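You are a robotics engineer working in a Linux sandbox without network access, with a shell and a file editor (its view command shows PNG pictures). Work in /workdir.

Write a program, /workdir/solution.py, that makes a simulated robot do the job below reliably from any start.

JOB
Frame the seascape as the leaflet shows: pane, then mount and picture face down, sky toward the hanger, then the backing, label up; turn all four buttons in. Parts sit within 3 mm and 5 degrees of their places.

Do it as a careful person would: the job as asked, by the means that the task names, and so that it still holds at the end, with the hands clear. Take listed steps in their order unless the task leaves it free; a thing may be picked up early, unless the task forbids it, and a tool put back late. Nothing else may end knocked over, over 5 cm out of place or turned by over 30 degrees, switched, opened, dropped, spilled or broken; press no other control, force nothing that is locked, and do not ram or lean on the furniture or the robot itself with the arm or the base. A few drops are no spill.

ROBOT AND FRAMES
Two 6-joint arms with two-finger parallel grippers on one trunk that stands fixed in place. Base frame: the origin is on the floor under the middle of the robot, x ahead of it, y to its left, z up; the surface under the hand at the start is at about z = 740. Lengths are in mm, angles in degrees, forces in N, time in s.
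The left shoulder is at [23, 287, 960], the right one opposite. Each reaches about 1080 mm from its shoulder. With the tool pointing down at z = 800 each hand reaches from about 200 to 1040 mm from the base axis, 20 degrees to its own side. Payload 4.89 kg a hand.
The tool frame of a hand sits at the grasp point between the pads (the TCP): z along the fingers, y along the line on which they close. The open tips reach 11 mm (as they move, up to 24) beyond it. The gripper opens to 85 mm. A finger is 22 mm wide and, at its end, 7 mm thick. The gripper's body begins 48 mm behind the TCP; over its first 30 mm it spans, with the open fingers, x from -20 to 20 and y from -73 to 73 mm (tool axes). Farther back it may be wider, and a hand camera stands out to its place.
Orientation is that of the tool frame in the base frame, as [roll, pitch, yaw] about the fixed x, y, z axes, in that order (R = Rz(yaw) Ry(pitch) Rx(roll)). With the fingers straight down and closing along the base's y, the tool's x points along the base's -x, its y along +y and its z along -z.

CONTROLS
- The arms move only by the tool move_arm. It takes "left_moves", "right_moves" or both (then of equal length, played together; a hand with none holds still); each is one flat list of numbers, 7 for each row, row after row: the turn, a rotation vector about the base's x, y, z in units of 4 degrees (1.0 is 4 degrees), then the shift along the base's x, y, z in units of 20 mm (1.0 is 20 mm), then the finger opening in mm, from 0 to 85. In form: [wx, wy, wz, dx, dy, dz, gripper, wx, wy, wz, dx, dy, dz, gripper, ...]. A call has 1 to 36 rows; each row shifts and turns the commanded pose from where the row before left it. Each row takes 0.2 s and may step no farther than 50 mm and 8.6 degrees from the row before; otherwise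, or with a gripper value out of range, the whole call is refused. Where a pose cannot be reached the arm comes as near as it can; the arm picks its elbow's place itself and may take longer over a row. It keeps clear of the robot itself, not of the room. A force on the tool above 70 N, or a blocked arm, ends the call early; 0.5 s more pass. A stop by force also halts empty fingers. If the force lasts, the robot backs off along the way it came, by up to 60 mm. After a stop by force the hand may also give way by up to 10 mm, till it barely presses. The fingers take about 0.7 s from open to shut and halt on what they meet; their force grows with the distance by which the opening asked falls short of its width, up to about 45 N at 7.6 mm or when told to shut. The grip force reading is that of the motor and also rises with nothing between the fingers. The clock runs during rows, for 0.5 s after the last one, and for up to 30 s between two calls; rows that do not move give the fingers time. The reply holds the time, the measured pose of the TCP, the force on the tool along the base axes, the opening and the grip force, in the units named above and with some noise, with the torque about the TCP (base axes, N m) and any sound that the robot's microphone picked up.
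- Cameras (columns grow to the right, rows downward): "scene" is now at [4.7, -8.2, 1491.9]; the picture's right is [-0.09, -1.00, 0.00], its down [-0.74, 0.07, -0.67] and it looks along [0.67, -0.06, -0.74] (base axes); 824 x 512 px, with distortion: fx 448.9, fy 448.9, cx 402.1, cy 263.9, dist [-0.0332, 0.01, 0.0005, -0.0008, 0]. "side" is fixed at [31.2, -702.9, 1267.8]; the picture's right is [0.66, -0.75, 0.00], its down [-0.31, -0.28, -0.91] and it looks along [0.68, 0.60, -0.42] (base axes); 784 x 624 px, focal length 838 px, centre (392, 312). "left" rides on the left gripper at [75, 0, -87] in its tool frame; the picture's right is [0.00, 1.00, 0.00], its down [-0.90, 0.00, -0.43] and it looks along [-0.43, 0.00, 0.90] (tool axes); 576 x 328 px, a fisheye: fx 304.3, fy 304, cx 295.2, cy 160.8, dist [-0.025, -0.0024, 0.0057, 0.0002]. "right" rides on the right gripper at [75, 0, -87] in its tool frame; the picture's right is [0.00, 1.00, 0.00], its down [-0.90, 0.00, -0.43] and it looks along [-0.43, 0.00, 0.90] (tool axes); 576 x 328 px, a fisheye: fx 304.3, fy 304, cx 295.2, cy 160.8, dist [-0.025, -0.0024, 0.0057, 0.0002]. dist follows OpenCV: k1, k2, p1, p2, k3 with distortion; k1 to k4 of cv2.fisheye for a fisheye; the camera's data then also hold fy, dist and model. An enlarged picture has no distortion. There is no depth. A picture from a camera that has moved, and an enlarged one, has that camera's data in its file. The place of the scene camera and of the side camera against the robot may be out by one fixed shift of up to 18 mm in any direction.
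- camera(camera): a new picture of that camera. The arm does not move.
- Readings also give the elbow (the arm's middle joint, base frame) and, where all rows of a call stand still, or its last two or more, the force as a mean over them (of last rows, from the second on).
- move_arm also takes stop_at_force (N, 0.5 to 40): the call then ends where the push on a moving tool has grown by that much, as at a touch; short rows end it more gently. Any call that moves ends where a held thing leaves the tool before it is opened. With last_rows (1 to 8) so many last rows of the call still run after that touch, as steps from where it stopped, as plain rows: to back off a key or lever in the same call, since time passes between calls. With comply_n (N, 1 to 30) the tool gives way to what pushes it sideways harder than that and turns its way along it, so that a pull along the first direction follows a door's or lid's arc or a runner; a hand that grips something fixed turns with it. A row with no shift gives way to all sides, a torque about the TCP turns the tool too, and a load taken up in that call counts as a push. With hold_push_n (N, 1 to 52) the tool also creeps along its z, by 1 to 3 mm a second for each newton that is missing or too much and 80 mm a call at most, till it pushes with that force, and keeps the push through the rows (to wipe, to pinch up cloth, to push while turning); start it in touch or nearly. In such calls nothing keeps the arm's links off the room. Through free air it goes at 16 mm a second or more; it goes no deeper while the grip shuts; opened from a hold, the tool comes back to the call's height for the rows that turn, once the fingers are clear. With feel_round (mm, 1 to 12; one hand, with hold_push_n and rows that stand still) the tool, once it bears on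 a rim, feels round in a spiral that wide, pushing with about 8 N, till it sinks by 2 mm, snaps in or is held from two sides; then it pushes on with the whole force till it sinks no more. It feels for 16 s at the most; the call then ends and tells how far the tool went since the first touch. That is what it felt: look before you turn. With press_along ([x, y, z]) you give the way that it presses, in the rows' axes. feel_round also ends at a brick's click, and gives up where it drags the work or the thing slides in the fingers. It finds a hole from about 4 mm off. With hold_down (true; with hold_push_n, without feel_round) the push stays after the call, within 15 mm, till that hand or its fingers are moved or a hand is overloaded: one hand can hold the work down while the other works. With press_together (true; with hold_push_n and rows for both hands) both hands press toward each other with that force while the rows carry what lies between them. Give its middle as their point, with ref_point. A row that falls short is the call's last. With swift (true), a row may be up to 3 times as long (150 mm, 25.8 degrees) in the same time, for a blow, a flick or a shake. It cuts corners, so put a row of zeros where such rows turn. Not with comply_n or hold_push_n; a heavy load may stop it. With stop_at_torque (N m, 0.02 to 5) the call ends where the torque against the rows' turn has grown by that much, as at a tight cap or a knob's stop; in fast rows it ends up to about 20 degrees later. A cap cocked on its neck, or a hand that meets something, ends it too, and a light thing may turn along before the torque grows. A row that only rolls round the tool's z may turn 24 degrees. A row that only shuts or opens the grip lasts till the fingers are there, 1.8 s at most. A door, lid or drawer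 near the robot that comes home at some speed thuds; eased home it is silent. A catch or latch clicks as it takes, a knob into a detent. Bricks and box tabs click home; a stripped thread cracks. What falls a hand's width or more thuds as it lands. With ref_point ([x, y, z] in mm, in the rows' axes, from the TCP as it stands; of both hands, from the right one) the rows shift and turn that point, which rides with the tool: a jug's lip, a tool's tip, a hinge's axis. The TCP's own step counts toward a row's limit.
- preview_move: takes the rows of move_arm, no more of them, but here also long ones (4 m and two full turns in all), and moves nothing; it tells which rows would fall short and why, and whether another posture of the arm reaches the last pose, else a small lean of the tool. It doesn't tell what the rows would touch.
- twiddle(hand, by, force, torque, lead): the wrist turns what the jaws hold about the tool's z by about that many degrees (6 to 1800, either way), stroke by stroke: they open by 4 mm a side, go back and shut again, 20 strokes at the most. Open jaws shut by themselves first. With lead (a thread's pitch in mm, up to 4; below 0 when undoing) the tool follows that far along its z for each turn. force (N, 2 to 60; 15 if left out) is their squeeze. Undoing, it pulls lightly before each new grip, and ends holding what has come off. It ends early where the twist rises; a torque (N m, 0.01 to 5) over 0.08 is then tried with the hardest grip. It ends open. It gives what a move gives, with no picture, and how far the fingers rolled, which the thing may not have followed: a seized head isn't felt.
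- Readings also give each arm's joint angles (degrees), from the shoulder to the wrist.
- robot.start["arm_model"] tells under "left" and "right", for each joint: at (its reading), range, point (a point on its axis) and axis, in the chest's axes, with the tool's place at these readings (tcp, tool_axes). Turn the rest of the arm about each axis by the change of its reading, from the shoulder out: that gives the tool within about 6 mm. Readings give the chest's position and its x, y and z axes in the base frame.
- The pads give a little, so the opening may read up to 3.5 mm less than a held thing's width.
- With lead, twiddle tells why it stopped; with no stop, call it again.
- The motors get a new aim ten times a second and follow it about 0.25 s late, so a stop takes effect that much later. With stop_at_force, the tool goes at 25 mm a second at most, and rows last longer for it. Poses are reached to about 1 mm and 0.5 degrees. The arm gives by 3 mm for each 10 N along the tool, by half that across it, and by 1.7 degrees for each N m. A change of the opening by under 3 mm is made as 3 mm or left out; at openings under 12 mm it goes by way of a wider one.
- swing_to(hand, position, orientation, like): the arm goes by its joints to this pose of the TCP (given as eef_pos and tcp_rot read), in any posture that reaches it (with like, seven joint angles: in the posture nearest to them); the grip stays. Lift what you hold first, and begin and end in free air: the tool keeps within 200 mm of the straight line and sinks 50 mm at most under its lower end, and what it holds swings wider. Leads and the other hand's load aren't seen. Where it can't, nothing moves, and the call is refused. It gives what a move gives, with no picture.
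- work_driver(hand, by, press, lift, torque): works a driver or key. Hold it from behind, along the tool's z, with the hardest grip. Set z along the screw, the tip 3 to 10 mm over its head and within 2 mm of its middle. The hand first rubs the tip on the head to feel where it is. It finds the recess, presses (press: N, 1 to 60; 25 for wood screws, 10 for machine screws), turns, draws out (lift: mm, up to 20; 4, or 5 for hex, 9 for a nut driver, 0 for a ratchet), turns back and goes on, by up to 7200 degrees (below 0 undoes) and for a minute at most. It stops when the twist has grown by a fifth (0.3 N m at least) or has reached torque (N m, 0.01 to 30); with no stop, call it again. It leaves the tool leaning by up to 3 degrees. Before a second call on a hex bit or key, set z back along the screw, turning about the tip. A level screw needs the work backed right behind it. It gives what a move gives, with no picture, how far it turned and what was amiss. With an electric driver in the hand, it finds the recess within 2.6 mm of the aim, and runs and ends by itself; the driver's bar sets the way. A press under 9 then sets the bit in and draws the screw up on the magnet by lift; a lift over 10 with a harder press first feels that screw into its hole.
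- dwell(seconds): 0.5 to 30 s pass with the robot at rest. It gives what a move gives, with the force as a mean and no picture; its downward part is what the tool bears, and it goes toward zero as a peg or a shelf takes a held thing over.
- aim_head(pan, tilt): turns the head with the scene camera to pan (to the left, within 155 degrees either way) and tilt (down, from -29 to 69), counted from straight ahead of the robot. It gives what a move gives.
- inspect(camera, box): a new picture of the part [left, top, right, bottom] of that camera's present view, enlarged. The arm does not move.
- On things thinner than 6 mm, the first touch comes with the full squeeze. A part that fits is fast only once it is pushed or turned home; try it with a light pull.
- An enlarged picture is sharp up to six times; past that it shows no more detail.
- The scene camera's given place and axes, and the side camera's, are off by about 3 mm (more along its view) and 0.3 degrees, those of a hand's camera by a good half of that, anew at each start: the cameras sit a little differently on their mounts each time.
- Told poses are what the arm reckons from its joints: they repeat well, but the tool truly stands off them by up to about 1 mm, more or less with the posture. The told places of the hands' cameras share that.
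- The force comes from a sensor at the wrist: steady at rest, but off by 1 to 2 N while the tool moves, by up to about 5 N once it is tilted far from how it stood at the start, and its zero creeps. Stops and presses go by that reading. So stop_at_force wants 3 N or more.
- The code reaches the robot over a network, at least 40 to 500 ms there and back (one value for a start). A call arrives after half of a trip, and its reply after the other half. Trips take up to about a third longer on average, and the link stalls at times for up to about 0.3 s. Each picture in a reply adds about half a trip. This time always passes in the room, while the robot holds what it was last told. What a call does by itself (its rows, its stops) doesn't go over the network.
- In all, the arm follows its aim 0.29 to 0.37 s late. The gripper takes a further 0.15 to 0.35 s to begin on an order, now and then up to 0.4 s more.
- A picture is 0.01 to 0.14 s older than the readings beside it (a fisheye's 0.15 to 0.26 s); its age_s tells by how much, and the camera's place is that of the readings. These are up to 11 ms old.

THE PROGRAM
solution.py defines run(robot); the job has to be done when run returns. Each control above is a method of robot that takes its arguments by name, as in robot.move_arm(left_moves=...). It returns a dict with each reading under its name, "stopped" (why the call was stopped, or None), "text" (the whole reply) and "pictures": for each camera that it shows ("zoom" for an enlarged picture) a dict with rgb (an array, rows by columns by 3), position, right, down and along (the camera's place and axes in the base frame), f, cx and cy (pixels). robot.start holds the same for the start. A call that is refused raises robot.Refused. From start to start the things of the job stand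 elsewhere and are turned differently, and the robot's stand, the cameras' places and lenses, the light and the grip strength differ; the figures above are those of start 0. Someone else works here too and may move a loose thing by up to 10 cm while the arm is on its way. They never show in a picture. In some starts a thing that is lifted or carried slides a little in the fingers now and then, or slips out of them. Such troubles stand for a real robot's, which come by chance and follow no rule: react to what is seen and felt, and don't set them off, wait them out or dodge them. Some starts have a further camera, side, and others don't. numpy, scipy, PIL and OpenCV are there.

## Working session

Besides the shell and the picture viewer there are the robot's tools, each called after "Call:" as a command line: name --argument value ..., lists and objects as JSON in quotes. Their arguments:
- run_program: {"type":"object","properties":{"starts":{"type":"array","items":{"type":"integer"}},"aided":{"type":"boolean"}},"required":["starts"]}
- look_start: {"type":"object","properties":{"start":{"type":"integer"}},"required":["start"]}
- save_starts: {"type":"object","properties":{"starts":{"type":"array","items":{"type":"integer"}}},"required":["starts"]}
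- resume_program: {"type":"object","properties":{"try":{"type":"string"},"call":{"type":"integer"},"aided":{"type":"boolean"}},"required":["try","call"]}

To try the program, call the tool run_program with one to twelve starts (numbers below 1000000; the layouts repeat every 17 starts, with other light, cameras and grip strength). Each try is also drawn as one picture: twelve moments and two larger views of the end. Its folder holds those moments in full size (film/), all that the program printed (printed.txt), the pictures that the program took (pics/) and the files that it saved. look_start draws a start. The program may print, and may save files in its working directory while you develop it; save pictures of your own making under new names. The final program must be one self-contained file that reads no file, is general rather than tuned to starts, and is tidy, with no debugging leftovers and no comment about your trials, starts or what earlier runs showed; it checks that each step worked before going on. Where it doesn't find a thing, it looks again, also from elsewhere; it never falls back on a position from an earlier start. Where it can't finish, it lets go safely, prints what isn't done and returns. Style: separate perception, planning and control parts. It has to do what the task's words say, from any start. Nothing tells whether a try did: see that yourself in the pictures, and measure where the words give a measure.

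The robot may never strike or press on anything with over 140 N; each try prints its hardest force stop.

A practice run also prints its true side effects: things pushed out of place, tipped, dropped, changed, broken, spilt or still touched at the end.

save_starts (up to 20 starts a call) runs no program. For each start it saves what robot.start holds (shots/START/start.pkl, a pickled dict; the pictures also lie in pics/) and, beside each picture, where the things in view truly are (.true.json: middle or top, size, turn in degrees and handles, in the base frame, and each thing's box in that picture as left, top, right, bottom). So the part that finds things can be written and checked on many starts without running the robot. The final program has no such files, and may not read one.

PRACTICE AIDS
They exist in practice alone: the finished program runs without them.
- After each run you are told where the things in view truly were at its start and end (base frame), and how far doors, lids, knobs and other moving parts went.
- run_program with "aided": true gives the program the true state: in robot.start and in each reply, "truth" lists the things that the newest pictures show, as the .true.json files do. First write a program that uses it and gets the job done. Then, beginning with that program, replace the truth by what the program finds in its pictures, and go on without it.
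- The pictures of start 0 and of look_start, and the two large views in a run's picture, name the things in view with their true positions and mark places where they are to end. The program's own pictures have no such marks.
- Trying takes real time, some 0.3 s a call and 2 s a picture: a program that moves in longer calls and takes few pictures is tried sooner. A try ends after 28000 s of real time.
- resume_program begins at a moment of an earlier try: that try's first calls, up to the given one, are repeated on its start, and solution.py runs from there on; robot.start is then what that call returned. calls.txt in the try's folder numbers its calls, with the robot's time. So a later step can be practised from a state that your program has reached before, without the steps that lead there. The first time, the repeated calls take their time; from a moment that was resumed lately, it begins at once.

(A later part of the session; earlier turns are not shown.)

View /workdir/tmp/sheet0.png

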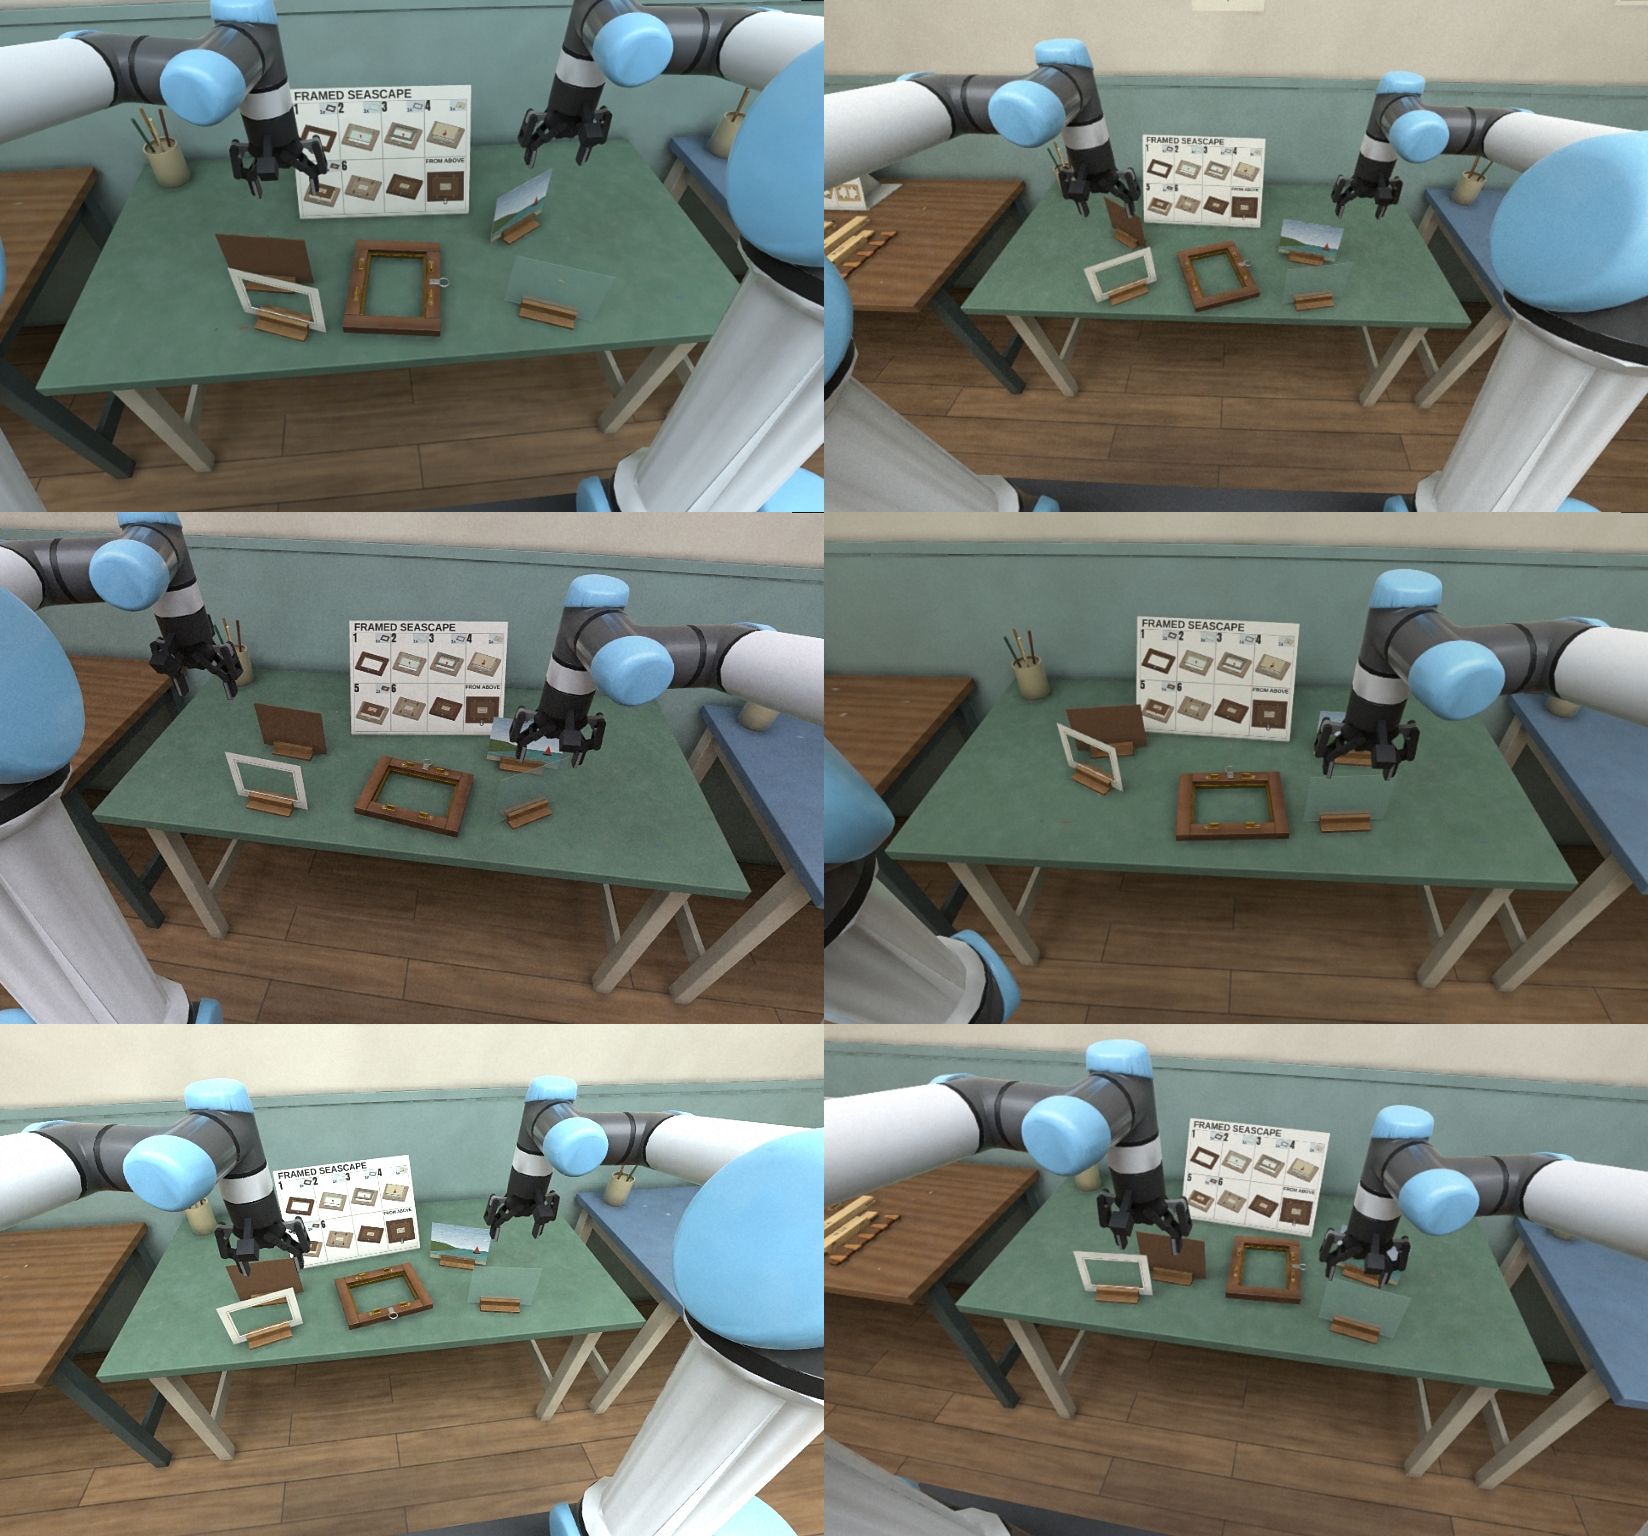

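View /workdir/tmp/sheet1.png

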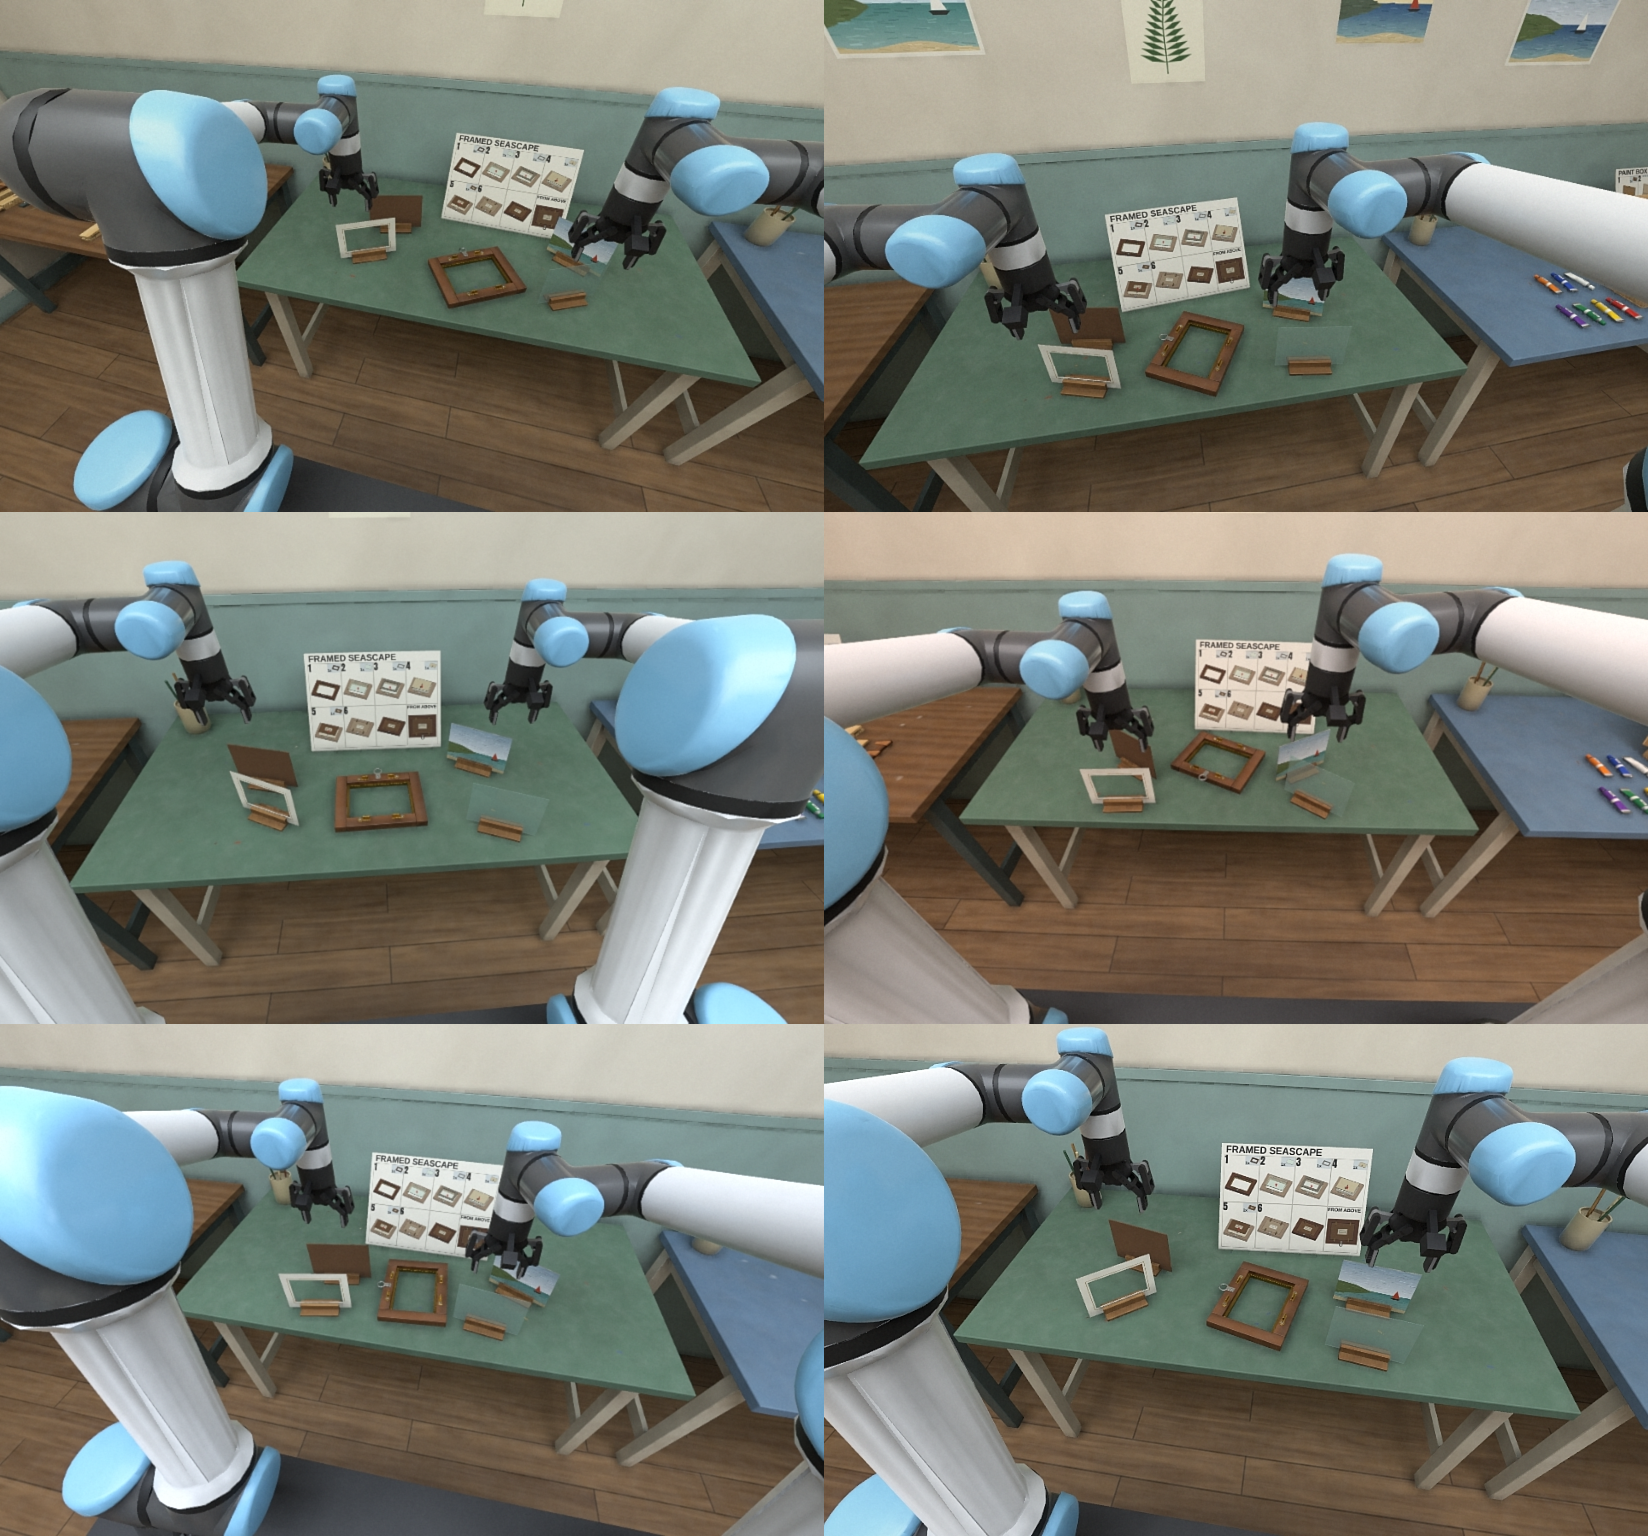

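View /workdir/tmp/sheet2.png

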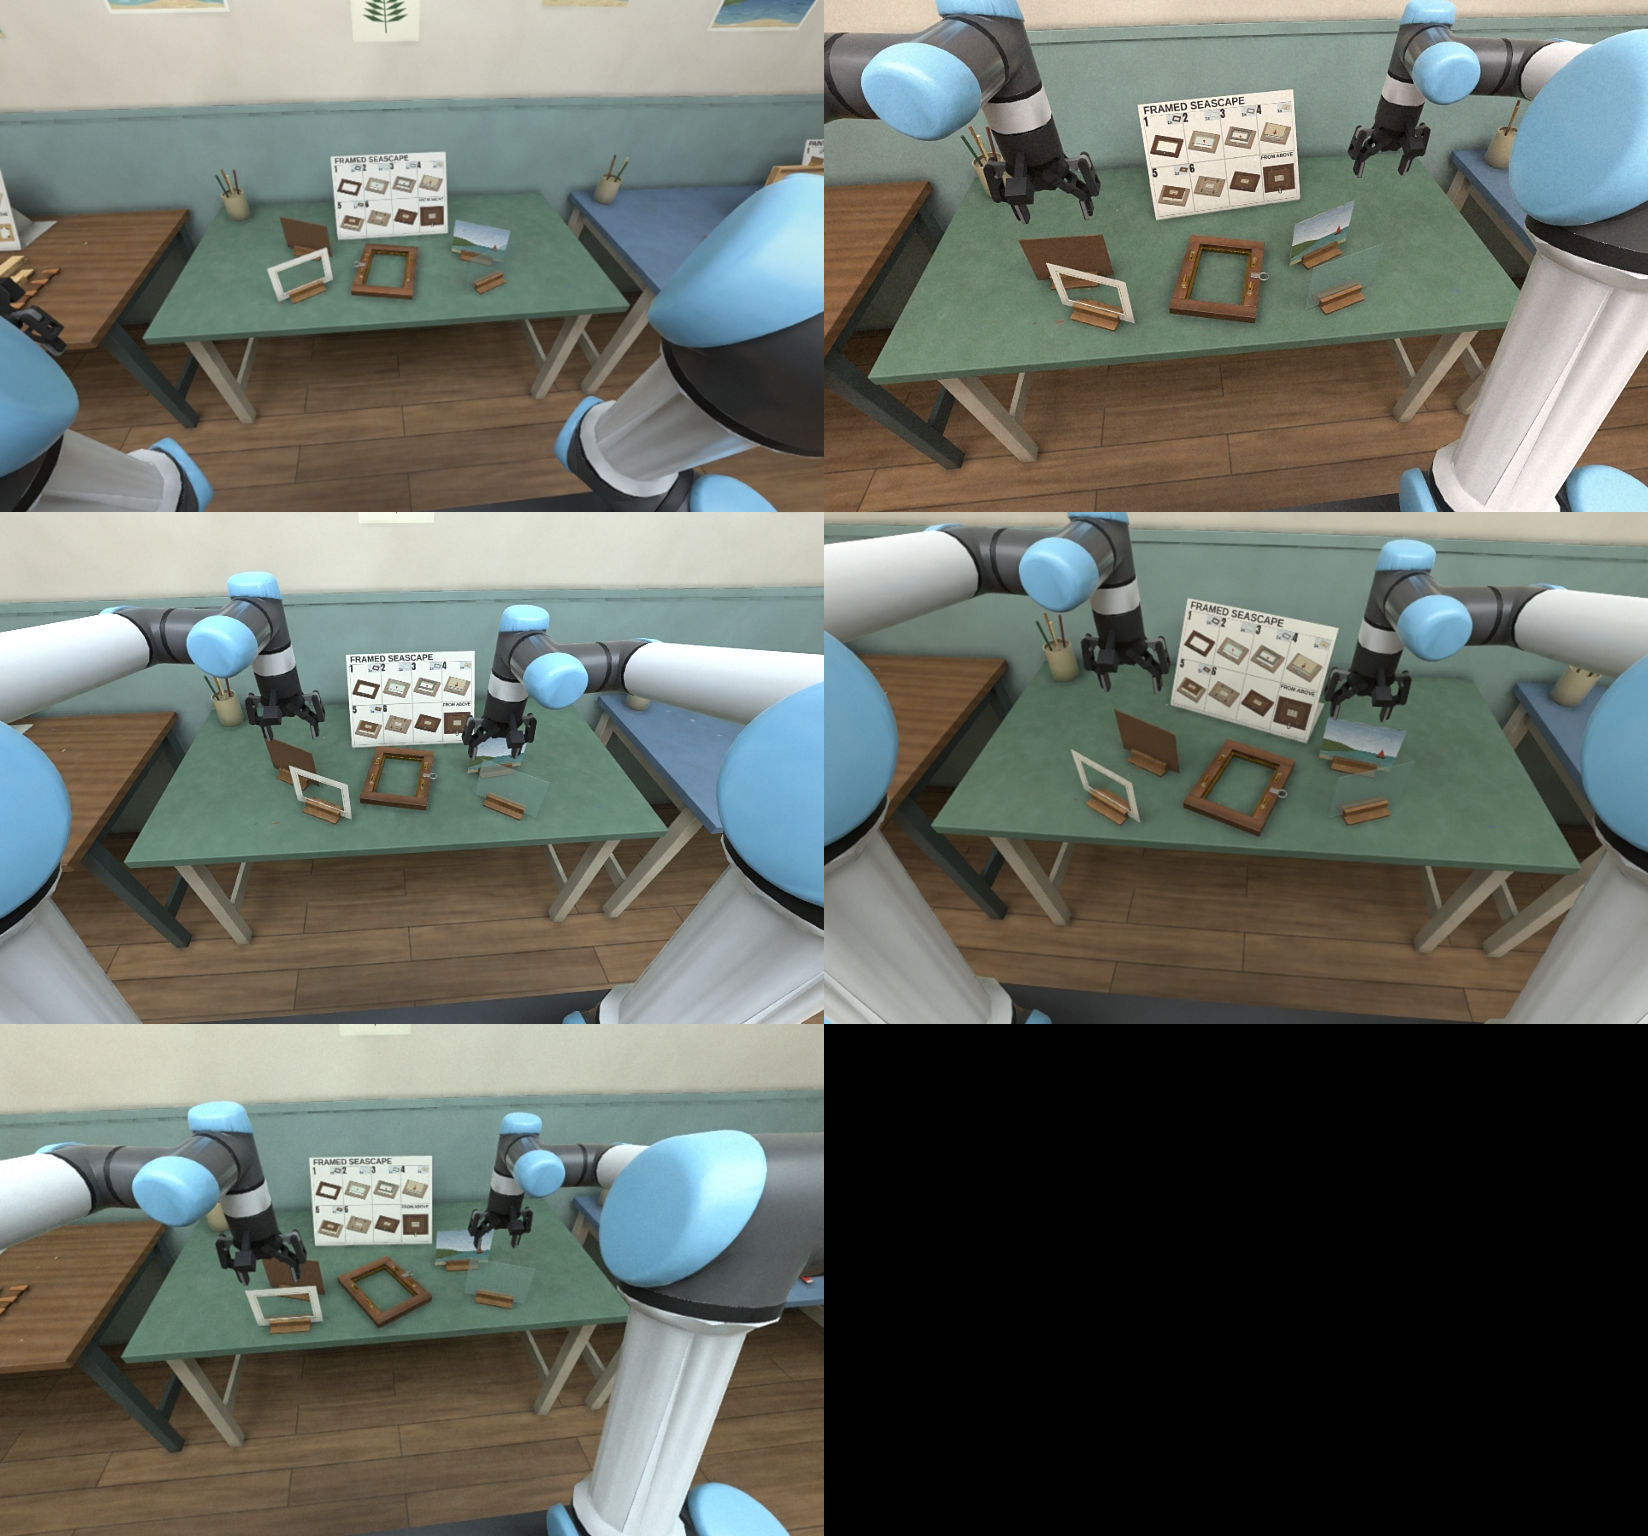

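```bash
cd /workdir; python3 -c "
import json,glob,pickle
for s in range(17):
    T={}
    for f in glob.glob(f'shots/{s}/pics/*.true.json'):
        for t in json.load(open(f))['things']:
            T[(t['name'],tuple(t['centre']))]=t
    d=pickle.load(open(f'shots/{s}/start.pkl','rb'))
    print('---',s,d['chest position'],d['left_eef_pos'],d['right_eef_pos'],d['head pan, tilt'],d['pictures']['scene']['position'],list(d['pictures']))
    for k,t in sorted(T.items()):
        if 'button' in k[0] or 'holder' in k[0]: continue
        print('   ',t['name'],t['centre'],t.get('size'),t.get('yaw'),t.get('tilt'),t.get('foot_top_z'))
"
```

```text
--- 0 [0.1, -0.0, 960.0] [618.1, 124.2, 1017.1] [638.7, -344.9, 1033.9] [-5.2, 47.7] [   4.7   -8.2 1491.9] ['scene', 'right', 'left', 'side']
    backing board [653.0, 205.0, 813.0] [180.0, 130.0, 3.0] -101.0 90 [748.0, 878.0]
    clear pane [521.0, -364.0, 813.0] [180.0, 130.0, 2.0] -113.0 92 [748.0, 878.0]
    leaflet [937.0, -54.0, 873.0] [420.0, 193.0, 265.0] -92.0 0 [740.0, 1005.0]
    picture frame [612.0, -68.0, 753.0] [242.0, 213.0, 26.0] -8.0 0 [740.0, 766.0]
    seascape [771.0, -364.0, 813.0] [180.0, 130.0, 2.0] -58.0 92 [748.0, 878.0]
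    window mount [541.0, 170.0, 813.0] [180.0, 130.0, 2.0] -111.0 92 [748.0, 878.0]
--- 1 [0.0, -0.0, 960.1] [575.3, 252.8, 1091.2] [678.7, -300.2, 1027.8] [2.1, 44.3] [   8.7    3.5 1497.5] ['scene', 'right', 'left', 'side']
    backing board [901.0, 354.0, 813.0] [180.0, 130.0, 3.0] -127.0 90 [748.0, 878.0]
    clear pane [649.0, -234.0, 813.0] [180.0, 130.0, 2.0] -79.0 92 [748.0, 878.0]
    picture frame [743.0, 36.0, 753.0] [242.0, 213.0, 26.0] 20.0 0 [740.0, 766.0]
    seascape [830.0, -241.0, 813.0] [180.0, 130.0, 2.0] -103.0 92 [748.0, 878.0]
    window mount [662.0, 301.0, 813.0] [180.0, 130.0, 2.0] -59.0 92 [748.0, 878.0]
--- 2 [0.2, 0.1, 959.9] [636.8, 452.3, 1071.1] [623.2, -160.1, 1001.8] [8.2, 43.1] [   8.9   13.6 1499.4] ['scene', 'right', 'left', 'side']
    backing board [873.0, 419.0, 813.0] [180.0, 130.0, 3.0] -96.0 90 [748.0, 878.0]
    clear pane [735.0, -175.0, 813.0] [180.0, 130.0, 2.0] -57.0 92 [748.0, 878.0]
    picture frame [762.0, 78.0, 753.0] [242.0, 213.0, 26.0] 81.0 0 [740.0, 766.0]
    seascape [903.0, -176.0, 813.0] [180.0, 130.0, 2.0] -94.0 92 [748.0, 878.0]
    window mount [679.0, 408.0, 813.0] [180.0, 130.0, 2.0] -97.0 92 [748.0, 878.0]
--- 3 [0.1, -0.2, 960.2] [382.1, 636.8, 1018.0] [534.0, -172.2, 1020.4] [3.5, 43.5] [   9.3    5.9 1498.8] ['scene', 'right', 'left', 'side']
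    backing board [890.0, 357.0, 813.0] [180.0, 130.0, 3.0] -81.0 90 [748.0, 878.0]
    clear pane [674.0, -215.0, 813.0] [180.0, 130.0, 2.0] -84.0 92 [748.0, 878.0]
    picture frame [714.0, 36.0, 753.0] [242.0, 213.0, 26.0] 95.0 0 [740.0, 766.0]
    seascape [895.0, -258.0, 813.0] [180.0, 130.0, 2.0] -92.0 92 [748.0, 878.0]
    window mount [776.0, 370.0, 813.0] [180.0, 130.0, 2.0] -118.0 92 [748.0, 878.0]
--- 4 [0.0, 0.1, 960.0] [538.6, 155.7, 1072.7] [624.3, -335.3, 1042.2] [-6.8, 43.4] [   9.   -11.3 1498.9] ['scene', 'right', 'left', 'side']
    backing board [805.0, 270.0, 813.0] [180.0, 130.0, 3.0] -86.0 90 [748.0, 878.0]
    clear pane [697.0, -377.0, 813.0] [180.0, 130.0, 2.0] -101.0 92 [748.0, 878.0]
    picture frame [763.0, -51.0, 753.0] [242.0, 213.0, 26.0] -78.0 0 [740.0, 766.0]
    seascape [898.0, -303.0, 813.0] [180.0, 130.0, 2.0] -110.0 92 [748.0, 878.0]
    window mount [666.0, 260.0, 813.0] [180.0, 130.0, 2.0] -73.0 92 [748.0, 878.0]
--- 5 [0.1, -0.0, 959.8] [512.6, 227.2, 1072.9] [583.7, -134.5, 993.7] [9.8, 44.2] [   7.4   16.2 1497.6] ['scene', 'right', 'left', 'side']
    backing board [786.0, 286.0, 813.0] [180.0, 130.0, 3.0] -93.0 90 [748.0, 878.0]
    clear pane [682.0, -193.0, 813.0] [180.0, 130.0, 2.0] -102.0 92 [748.0, 878.0]
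    picture frame [855.0, 34.0, 753.0] [242.0, 213.0, 26.0] 3.0 0 [740.0, 766.0]
    seascape [882.0, -228.0, 813.0] [180.0, 130.0, 2.0] -110.0 92 [748.0, 878.0]
    window mount [694.0, 409.0, 813.0] [180.0, 130.0, 2.0] -85.0 92 [748.0, 878.0]
--- 6 [-0.0, 0.1, 960.0] [696.8, 334.1, 1000.0] [558.6, -229.2, 1057.8] [14.2, 43.5] [   6.6   23.5 1498.8] ['scene', 'right', 'left', 'side']
    backing board [948.0, 284.0, 813.0] [180.0, 130.0, 3.0] -76.0 90 [748.0, 878.0]
    clear pane [740.0, -274.0, 813.0] [180.0, 130.0, 2.0] -65.0 92 [748.0, 878.0]
    picture frame [779.0, -7.0, 753.0] [242.0, 213.0, 26.0] 119.0 0 [740.0, 766.0]
    seascape [906.0, -311.0, 813.0] [180.0, 130.0, 2.0] -122.0 92 [748.0, 878.0]
    window mount [788.0, 334.0, 813.0] [180.0, 130.0, 2.0] -64.0 92 [748.0, 878.0]
--- 7 [0.1, -0.0, 959.9] [524.0, 198.8, 1061.4] [504.2, -245.3, 1085.7] [-10.1, 34.6] [  15.5  -18.2 1514.3] ['scene', 'right', 'left', 'side']
    backing board [795.0, 213.0, 813.0] [180.0, 130.0, 3.0] -99.0 90 [748.0, 878.0]
    clear pane [620.0, -352.0, 813.0] [180.0, 130.0, 2.0] -99.0 92 [748.0, 878.0]
    picture frame [724.0, -63.0, 753.0] [242.0, 213.0, 26.0] 151.0 0 [740.0, 766.0]
    seascape [827.0, -374.0, 813.0] [180.0, 130.0, 2.0] -114.0 92 [748.0, 878.0]
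    window mount [654.0, 214.0, 813.0] [180.0, 130.0, 2.0] -106.0 92 [748.0, 878.0]
--- 8 [-0.1, -0.1, 960.1] [682.8, 313.0, 1049.6] [699.8, -334.2, 1007.9] [-4.4, 43.7] [   9.1   -7.4 1498.5] ['scene', 'right', 'left', 'side']
    backing board [794.0, 311.0, 813.0] [180.0, 130.0, 3.0] -105.0 90 [748.0, 878.0]
    clear pane [585.0, -323.0, 813.0] [180.0, 130.0, 2.0] -112.0 92 [748.0, 878.0]
    picture frame [710.0, -11.0, 753.0] [242.0, 213.0, 26.0] 91.0 0 [740.0, 766.0]
    seascape [829.0, -309.0, 813.0] [180.0, 130.0, 2.0] -119.0 92 [748.0, 878.0]
    window mount [665.0, 282.0, 813.0] [180.0, 130.0, 2.0] -116.0 92 [748.0, 878.0]
--- 9 [-0.0, 0.0, 960.1] [569.6, 242.8, 1024.4] [539.8, -153.7, 1084.5] [1.8, 44.3] [   8.7    3.  1497.4] ['scene', 'right', 'left', 'side']
    backing board [795.0, 311.0, 813.0] [180.0, 130.0, 3.0] -124.0 90 [748.0, 878.0]
    clear pane [665.0, -223.0, 813.0] [180.0, 130.0, 2.0] -124.0 92 [748.0, 878.0]
    picture frame [824.0, 55.0, 753.0] [242.0, 213.0, 26.0] -116.0 0 [740.0, 766.0]
    seascape [793.0, -202.0, 813.0] [180.0, 130.0, 2.0] -61.0 92 [748.0, 878.0]
    window mount [649.0, 313.0, 813.0] [180.0, 130.0, 2.0] -87.0 92 [748.0, 878.0]
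--- 10 [-0.0, 0.1, 960.1] [630.1, 322.7, 1014.3] [553.4, -89.9, 996.2] [10.9, 46.8] [   4.5   17.5 1493.4] ['scene', 'right', 'left', 'side']
    backing board [704.0, 339.0, 813.0] [180.0, 130.0, 3.0] -81.0 90 [748.0, 878.0]
    clear pane [596.0, -106.0, 813.0] [180.0, 130.0, 2.0] -100.0 92 [748.0, 878.0]
    leaflet [972.0, 101.0, 873.0] [420.0, 193.0, 265.0] -91.0 0 [740.0, 1005.0]
    picture frame [686.0, 116.0, 753.0] [242.0, 213.0, 26.0] -175.0 0 [740.0, 766.0]
    seascape [737.0, -196.0, 813.0] [180.0, 130.0, 2.0] -117.0 92 [748.0, 878.0]
    window mount [573.0, 363.0, 813.0] [180.0, 130.0, 2.0] -79.0 92 [748.0, 878.0]
--- 11 [-0.1, 0.0, 960.0] [627.2, 320.9, 1063.1] [523.3, -199.6, 1068.6] [8.1, 45.0] [   7.    13.3 1496.3] ['scene', 'right', 'left', 'side']
    backing board [800.0, 371.0, 813.0] [180.0, 130.0, 3.0] -104.0 90 [748.0, 878.0]
    clear pane [572.0, -223.0, 813.0] [180.0, 130.0, 2.0] -99.0 92 [748.0, 878.0]
    picture frame [698.0, 40.0, 753.0] [242.0, 213.0, 26.0] 165.0 0 [740.0, 766.0]
    seascape [729.0, -249.0, 813.0] [180.0, 130.0, 2.0] -99.0 92 [748.0, 878.0]
    window mount [641.0, 378.0, 813.0] [180.0, 130.0, 2.0] -52.0 92 [748.0, 878.0]
--- 12 [0.1, 0.0, 959.8] [393.4, 597.6, 1026.3] [383.1, -633.0, 994.1] [-4.7, 40.7] [  11.9   -8.1 1503.6] ['scene', 'right', 'left', 'side']
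    backing board [974.0, 242.0, 813.0] [180.0, 130.0, 3.0] -114.0 90 [748.0, 878.0]
    clear pane [771.0, -351.0, 813.0] [180.0, 130.0, 2.0] -65.0 92 [748.0, 878.0]
    picture frame [855.0, -19.0, 753.0] [242.0, 213.0, 26.0] 169.0 0 [740.0, 766.0]
    seascape [898.0, -349.0, 813.0] [180.0, 130.0, 2.0] -115.0 92 [748.0, 878.0]
    window mount [782.0, 229.0, 813.0] [180.0, 130.0, 2.0] -62.0 92 [748.0, 878.0]
--- 13 [0.1, -0.1, 959.8] [523.1, 201.2, 1090.6] [686.2, -387.9, 1020.2] [-6.0, 46.4] [   6.    -9.6 1494. ] ['scene', 'right', 'left', 'side']
    backing board [710.0, 284.0, 813.0] [180.0, 130.0, 3.0] -90.0 90 [748.0, 878.0]
    clear pane [590.0, -325.0, 813.0] [180.0, 130.0, 2.0] -72.0 92 [748.0, 878.0]
    picture frame [676.0, -70.0, 753.0] [242.0, 213.0, 26.0] -14.0 0 [740.0, 766.0]
    seascape [734.0, -313.0, 813.0] [180.0, 130.0, 2.0] -66.0 92 [748.0, 878.0]
    window mount [598.0, 219.0, 813.0] [180.0, 130.0, 2.0] -113.0 92 [748.0, 878.0]
--- 14 [0.1, 0.2, 960.1] [608.6, 188.4, 1057.8] [574.8, -238.9, 1009.8] [-4.1, 43.3] [   9.5   -6.8 1499. ] ['scene', 'right', 'left', 'side']
    backing board [811.0, 273.0, 813.0] [180.0, 130.0, 3.0] -122.0 90 [748.0, 878.0]
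    clear pane [654.0, -340.0, 813.0] [180.0, 130.0, 2.0] -125.0 92 [748.0, 878.0]
    picture frame [789.0, -56.0, 753.0] [242.0, 213.0, 26.0] -13.0 0 [740.0, 766.0]
    seascape [806.0, -347.0, 813.0] [180.0, 130.0, 2.0] -82.0 92 [748.0, 878.0]
    window mount [673.0, 173.0, 813.0] [180.0, 130.0, 2.0] -118.0 92 [748.0, 878.0]
--- 15 [-0.0, -0.1, 959.9] [605.0, 223.1, 1061.5] [631.2, -204.2, 1002.0] [4.3, 47.3] [   5.3    6.9 1492.6] ['scene', 'right', 'left', 'side']
    backing board [723.0, 254.0, 813.0] [180.0, 130.0, 3.0] -116.0 90 [748.0, 878.0]
    clear pane [606.0, -270.0, 813.0] [180.0, 130.0, 2.0] -71.0 92 [748.0, 878.0]
    leaflet [985.0, 14.0, 873.0] [420.0, 193.0, 265.0] -109.0 0 [740.0, 1005.0]
    picture frame [656.0, 6.0, 753.0] [242.0, 213.0, 26.0] -21.0 0 [740.0, 766.0]
    seascape [752.0, -268.0, 813.0] [180.0, 130.0, 2.0] -102.0 92 [748.0, 878.0]
    window mount [572.0, 315.0, 813.0] [180.0, 130.0, 2.0] -119.0 92 [748.0, 878.0]
--- 16 [-0.1, 0.3, 960.0] [530.0, 182.4, 1063.2] [692.4, -316.5, 985.0] [-5.9, 42.6] [   9.9  -10.  1500.3] ['scene', 'right', 'left', 'side']
    backing board [836.0, 226.0, 813.0] [180.0, 130.0, 3.0] -108.0 90 [748.0, 878.0]
    clear pane [742.0, -368.0, 813.0] [180.0, 130.0, 2.0] -111.0 92 [748.0, 878.0]
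    picture frame [819.0, -47.0, 753.0] [242.0, 213.0, 26.0] 29.0 0 [740.0, 766.0]
    seascape [915.0, -307.0, 813.0] [180.0, 130.0, 2.0] -91.0 92 [748.0, 878.0]
    window mount [703.0, 230.0, 813.0] [180.0, 130.0, 2.0] -90.0 92 [748.0, 878.0]
```

```bash
cd /workdir; cat > solution.py <<'EOF'
import numpy as np
from PIL import Image
def run(robot):
    def z(cam, box, name):
        r = robot.inspect(camera=cam, box=box)
        p = r['pictures']['zoom']
        print(name, {k:(v if k!='rgb' else v.shape) for k,v in p.items()})
        Image.fromarray(p['rgb']).save(name+'.png')
    z('side',[325,110,645,390],'z_leaf')
    z('scene',[289,85,472,219],'z_leaf2')
    z('side',[170,320,450,500],'z_frame')
    z('side',[280,380,420,470],'z_btn')
    z('side',[100,215,260,410],'z_hold')
    z('side',[400,480,560,624],'z_hold2')
    z('left',[60,0,250,200],'z_left')
    z('left',[270,0,480,200],'z_left2')
    z('scene',[330,230,465,345],'z_frame2')
    print(dir(robot))
EOF
```

```text
(no output)
```

Call:
run_program --starts '[0]' --aided true

```text
start 0: the program ran to its end; ended at 6 s after 9 calls; force stops 0; side effects: none; picture: runs/002_start0/film.png
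truly, at the start (base frame, mm): picture frame middle [612.0, -68.0, 753.0], turned -8.0 degrees; clear pane middle [521.0, -364.0, 813.0], turned -113.0 degrees; window mount middle [541.0, 170.0, 813.0], turned -111.0 degrees; seascape middle [771.0, -364.0, 813.0], turned -58.0 degrees; backing board middle [653.0, 205.0, 813.0], turned -101.0 degrees; far left turn button middle [582.0, 24.0, 766.0], turned to 0.0 degrees (shut 0.0, open 90.0); far right turn button middle [666.0, 12.0, 766.0], turned to 0.0 degrees (shut 0.0, open 90.0); slotted holder middle [653.0, 205.0, 753.0], turned -101.0 degrees; slotted holder middle [539.0, 171.0, 753.0], turned -111.0 degrees; slotted holder middle [519.0, -364.0, 753.0], turned -113.0 degrees; slotted holder middle [769.0, -365.0, 753.0], turned -58.0 degrees; near right turn button middle [645.0, -138.0, 766.0], turned to 0.0 degrees (shut 0.0, open 90.0); near left turn button middle [560.0, -126.0, 766.0], turned to 0.0 degrees (shut 0.0, open 90.0); leaflet middle [937.0, -54.0, 873.0], turned -92.0 degrees
truly, at the end (base frame, mm): picture frame middle [612.0, -68.0, 753.0], turned -8.0 degrees; clear pane middle [521.0, -364.0, 813.0], turned -113.0 degrees; window mount middle [541.0, 170.0, 813.0], turned -111.0 degrees; seascape middle [771.0, -364.0, 813.0], turned -58.0 degrees; backing board middle [653.0, 205.0, 813.0], turned -101.0 degrees; far left turn button middle [582.0, 24.0, 766.0], turned to 0.0 degrees (shut 0.0, open 90.0); far right turn button middle [666.0, 12.0, 766.0], turned to 0.0 degrees (shut 0.0, open 90.0); slotted holder middle [653.0, 205.0, 753.0], turned -101.0 degrees; slotted holder middle [539.0, 171.0, 753.0], turned -111.0 degrees; slotted holder middle [519.0,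 -364.0, 753.0], turned -113.0 degrees; slotted holder middle [769.0, -365.0, 753.0], turned -58.0 degrees; near right turn button middle [645.0, -138.0, 766.0], turned to 0.0 degrees (shut 0.0, open 90.0); near left turn button middle [560.0, -126.0, 766.0], turned to 0.0 degrees (shut 0.0, open 90.0); leaflet middle [937.0, -54.0, 873.0], turned -92.0 degrees
truly, parts that move: far left turn button turns from 0 (shut) to 90 (open) degrees: 0 at the start, 0 to 0 on the way, 0 at the end; far right turn button turns from 0 (shut) to 90 (open) degrees: 0 at the start, 0 to 0 on the way, 0 at the end; near right turn button turns from 0 (shut) to 90 (open) degrees: 0 at the start, 0 to 0 on the way, 0 at the end; near left turn button turns from 0 (shut) to 90 (open) degrees: 0 at the start, 0 to 0 on the way, 0 at the end
0.    ]), 'down': array([-0.737 ,  0.0666, -0.6726]), 'along': array([ 0.6698, -0.0606, -0.74  ]), 'f': 1695.3, 'cx': 493.8, 'cy': 680.5, 'age_s': 0.046, 'rgb': (511, 824, 3)}
z_frame {'position': array([  31.2, -702.9, 1267.8]), 'right': array([ 0.6619, -0.7496,  0.    ]), 'down': array([-0.3134, -0.2768, -0.9084]), 'along': array([ 0.6809,  0.6013, -0.4181]), 'f': 2346.1, 'cx': 621.6, 'cy': 37.6, 'age_s': 0.087, 'rgb': (624, 784, 3)}
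z_btn {'position': array([  31.2, -702.9, 1267.8]), 'right': array([ 0.6619, -0.7496,  0.    ]), 'down': array([-0.3134, -0.2768, -0.9084]), 'along': array([ 0.6809,  0.6013, -0.4181]), 'f': 4692.2, 'cx': 627.2, 'cy': -320.8, 'age_s': 0.091, 'rgb': (624, 784, 3)}
z_hold {'position': array([  31.2, -702.9, 1267.8]), 'right': array([ 0.6619, -0.7496,  0.    ]), 'down': array([-0.3134, -0.2768, -0.9084]), 'along': array([ 0.6809,  0.6013, -0.4181]), 'f': 2681.2, 'cx': 1070.4, 'cy': 310.4, 'age_s': 0.116, 'rgb': (624, 784, 3)}
z_hold2 {'position': array([  31.2, -702.9, 1267.8]), 'right': array([ 0.6619, -0.7496,  0.    ]), 'down': array([-0.3134, -0.2768, -0.9084]), 'along': array([ 0.6809,  0.6013, -0.4181]), 'f': 3630.8, 'cx': 10.7, 'cy': -728.0, 'age_s': 0.11, 'rgb': (624, 784, 3)}
z_left {'position': array([ 543. ,  124.1, 1104.6]), 'right': array([ 1.0e-04,  1.0e+00, -1.6e-03]), 'down': array([9.019e-01, 6.000e-04, 4.320e-01]), 'along': array([ 0.432 , -0.0015, -0.9019]), 'f': 565.7, 'cx': 661.0, 'cy': 466.5, 'age_s': 0.195, 'rgb': (576, 576, 3)}
z_left2 {'position': array([ 543. ,  124.2, 1104.6]), 'right': array([ 1.0e-04,  1.0e+00, -1.6e-03]), 'down': array([9.019e-01, 6.000e-04, 4.320e-01]), 'along': array([ 0.432 , -0.0015, -0.9019]), 'f': 641.4, 'cx': 59.1, 'cy': 464.6, 'age_s': 0.199, 'rgb': (576, 576, 3)}
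z_frame2 {'position': array([   4.7,   -8.2, 1491.9]), 'right': array([-0.09  , -0.9959,  0.    ]), 'down': array([-0.737 ,  0.0666, -0.6726]), 'along': array([ 0.6698, -0.0606, -0.74  ]), 'f': 1991.4, 'cx': 432.3, 'cy': 150.6, 'age_s': 0.027, 'rgb': (511, 824, 3)}
['Refused', '__class__', '__delattr__', '__dict__', '__dir__', '__doc__', '__eq__', '__firstlineno__', '__format__', '__ge__', '__getattr__', '__getattribute__', '__getstate__', '__gt__', '__hash__', '__init__', '__init_subclass__', '__le__', '__lt__', '__module__', '__ne__', '__new__', '__reduce__', '__reduce_ex__', '__repr__', '__setattr__', '__sizeof__', '__static_attributes__', '__str__', '__subclasshook__', '__weakref__', '_answer', '_n', 'start']
```

```bash
cd /workdir; ls -R runs | head -80; cat runs/002_start0/calls.txt
```

```text
runs:
002_start0

runs/002_start0:
calls.txt
film
film.png
pics
printed.txt
solution.py
z_btn.png
z_frame.png
z_frame2.png
z_hold.png
z_hold2.png
z_leaf.png
z_leaf2.png
z_left.png
z_left2.png

runs/002_start0/film:
00_0s.png
01_0s.png
02_0s.png
03_5s.png
04_5s.png
05_5s.png
06_5s.png
07_5s.png
08_5s.png
09_6s.png
10_6s.png
11_6s.png

runs/002_start0/pics:
000_left.json
000_left.png
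000_right.json
000_right.png
000_scene.json
000_scene.png
000_side.json
000_side.png
001_zoom.json
001_zoom.png
002_zoom.json
002_zoom.png
003_zoom.json
003_zoom.png
004_zoom.json
004_zoom.png
005_zoom.json
005_zoom.png
006_zoom.json
006_zoom.png
007_zoom.json
007_zoom.png
008_zoom.json
008_zoom.png
010_zoom.json
010_zoom.png
1 0.2 s inspect
2 0.9 s inspect
3 1.5 s inspect
4 2.3 s inspect
5 3.0 s inspect
6 3.8 s inspect
7 4.5 s inspect
8 5.2 s inspect
9 5.8 s inspect
```

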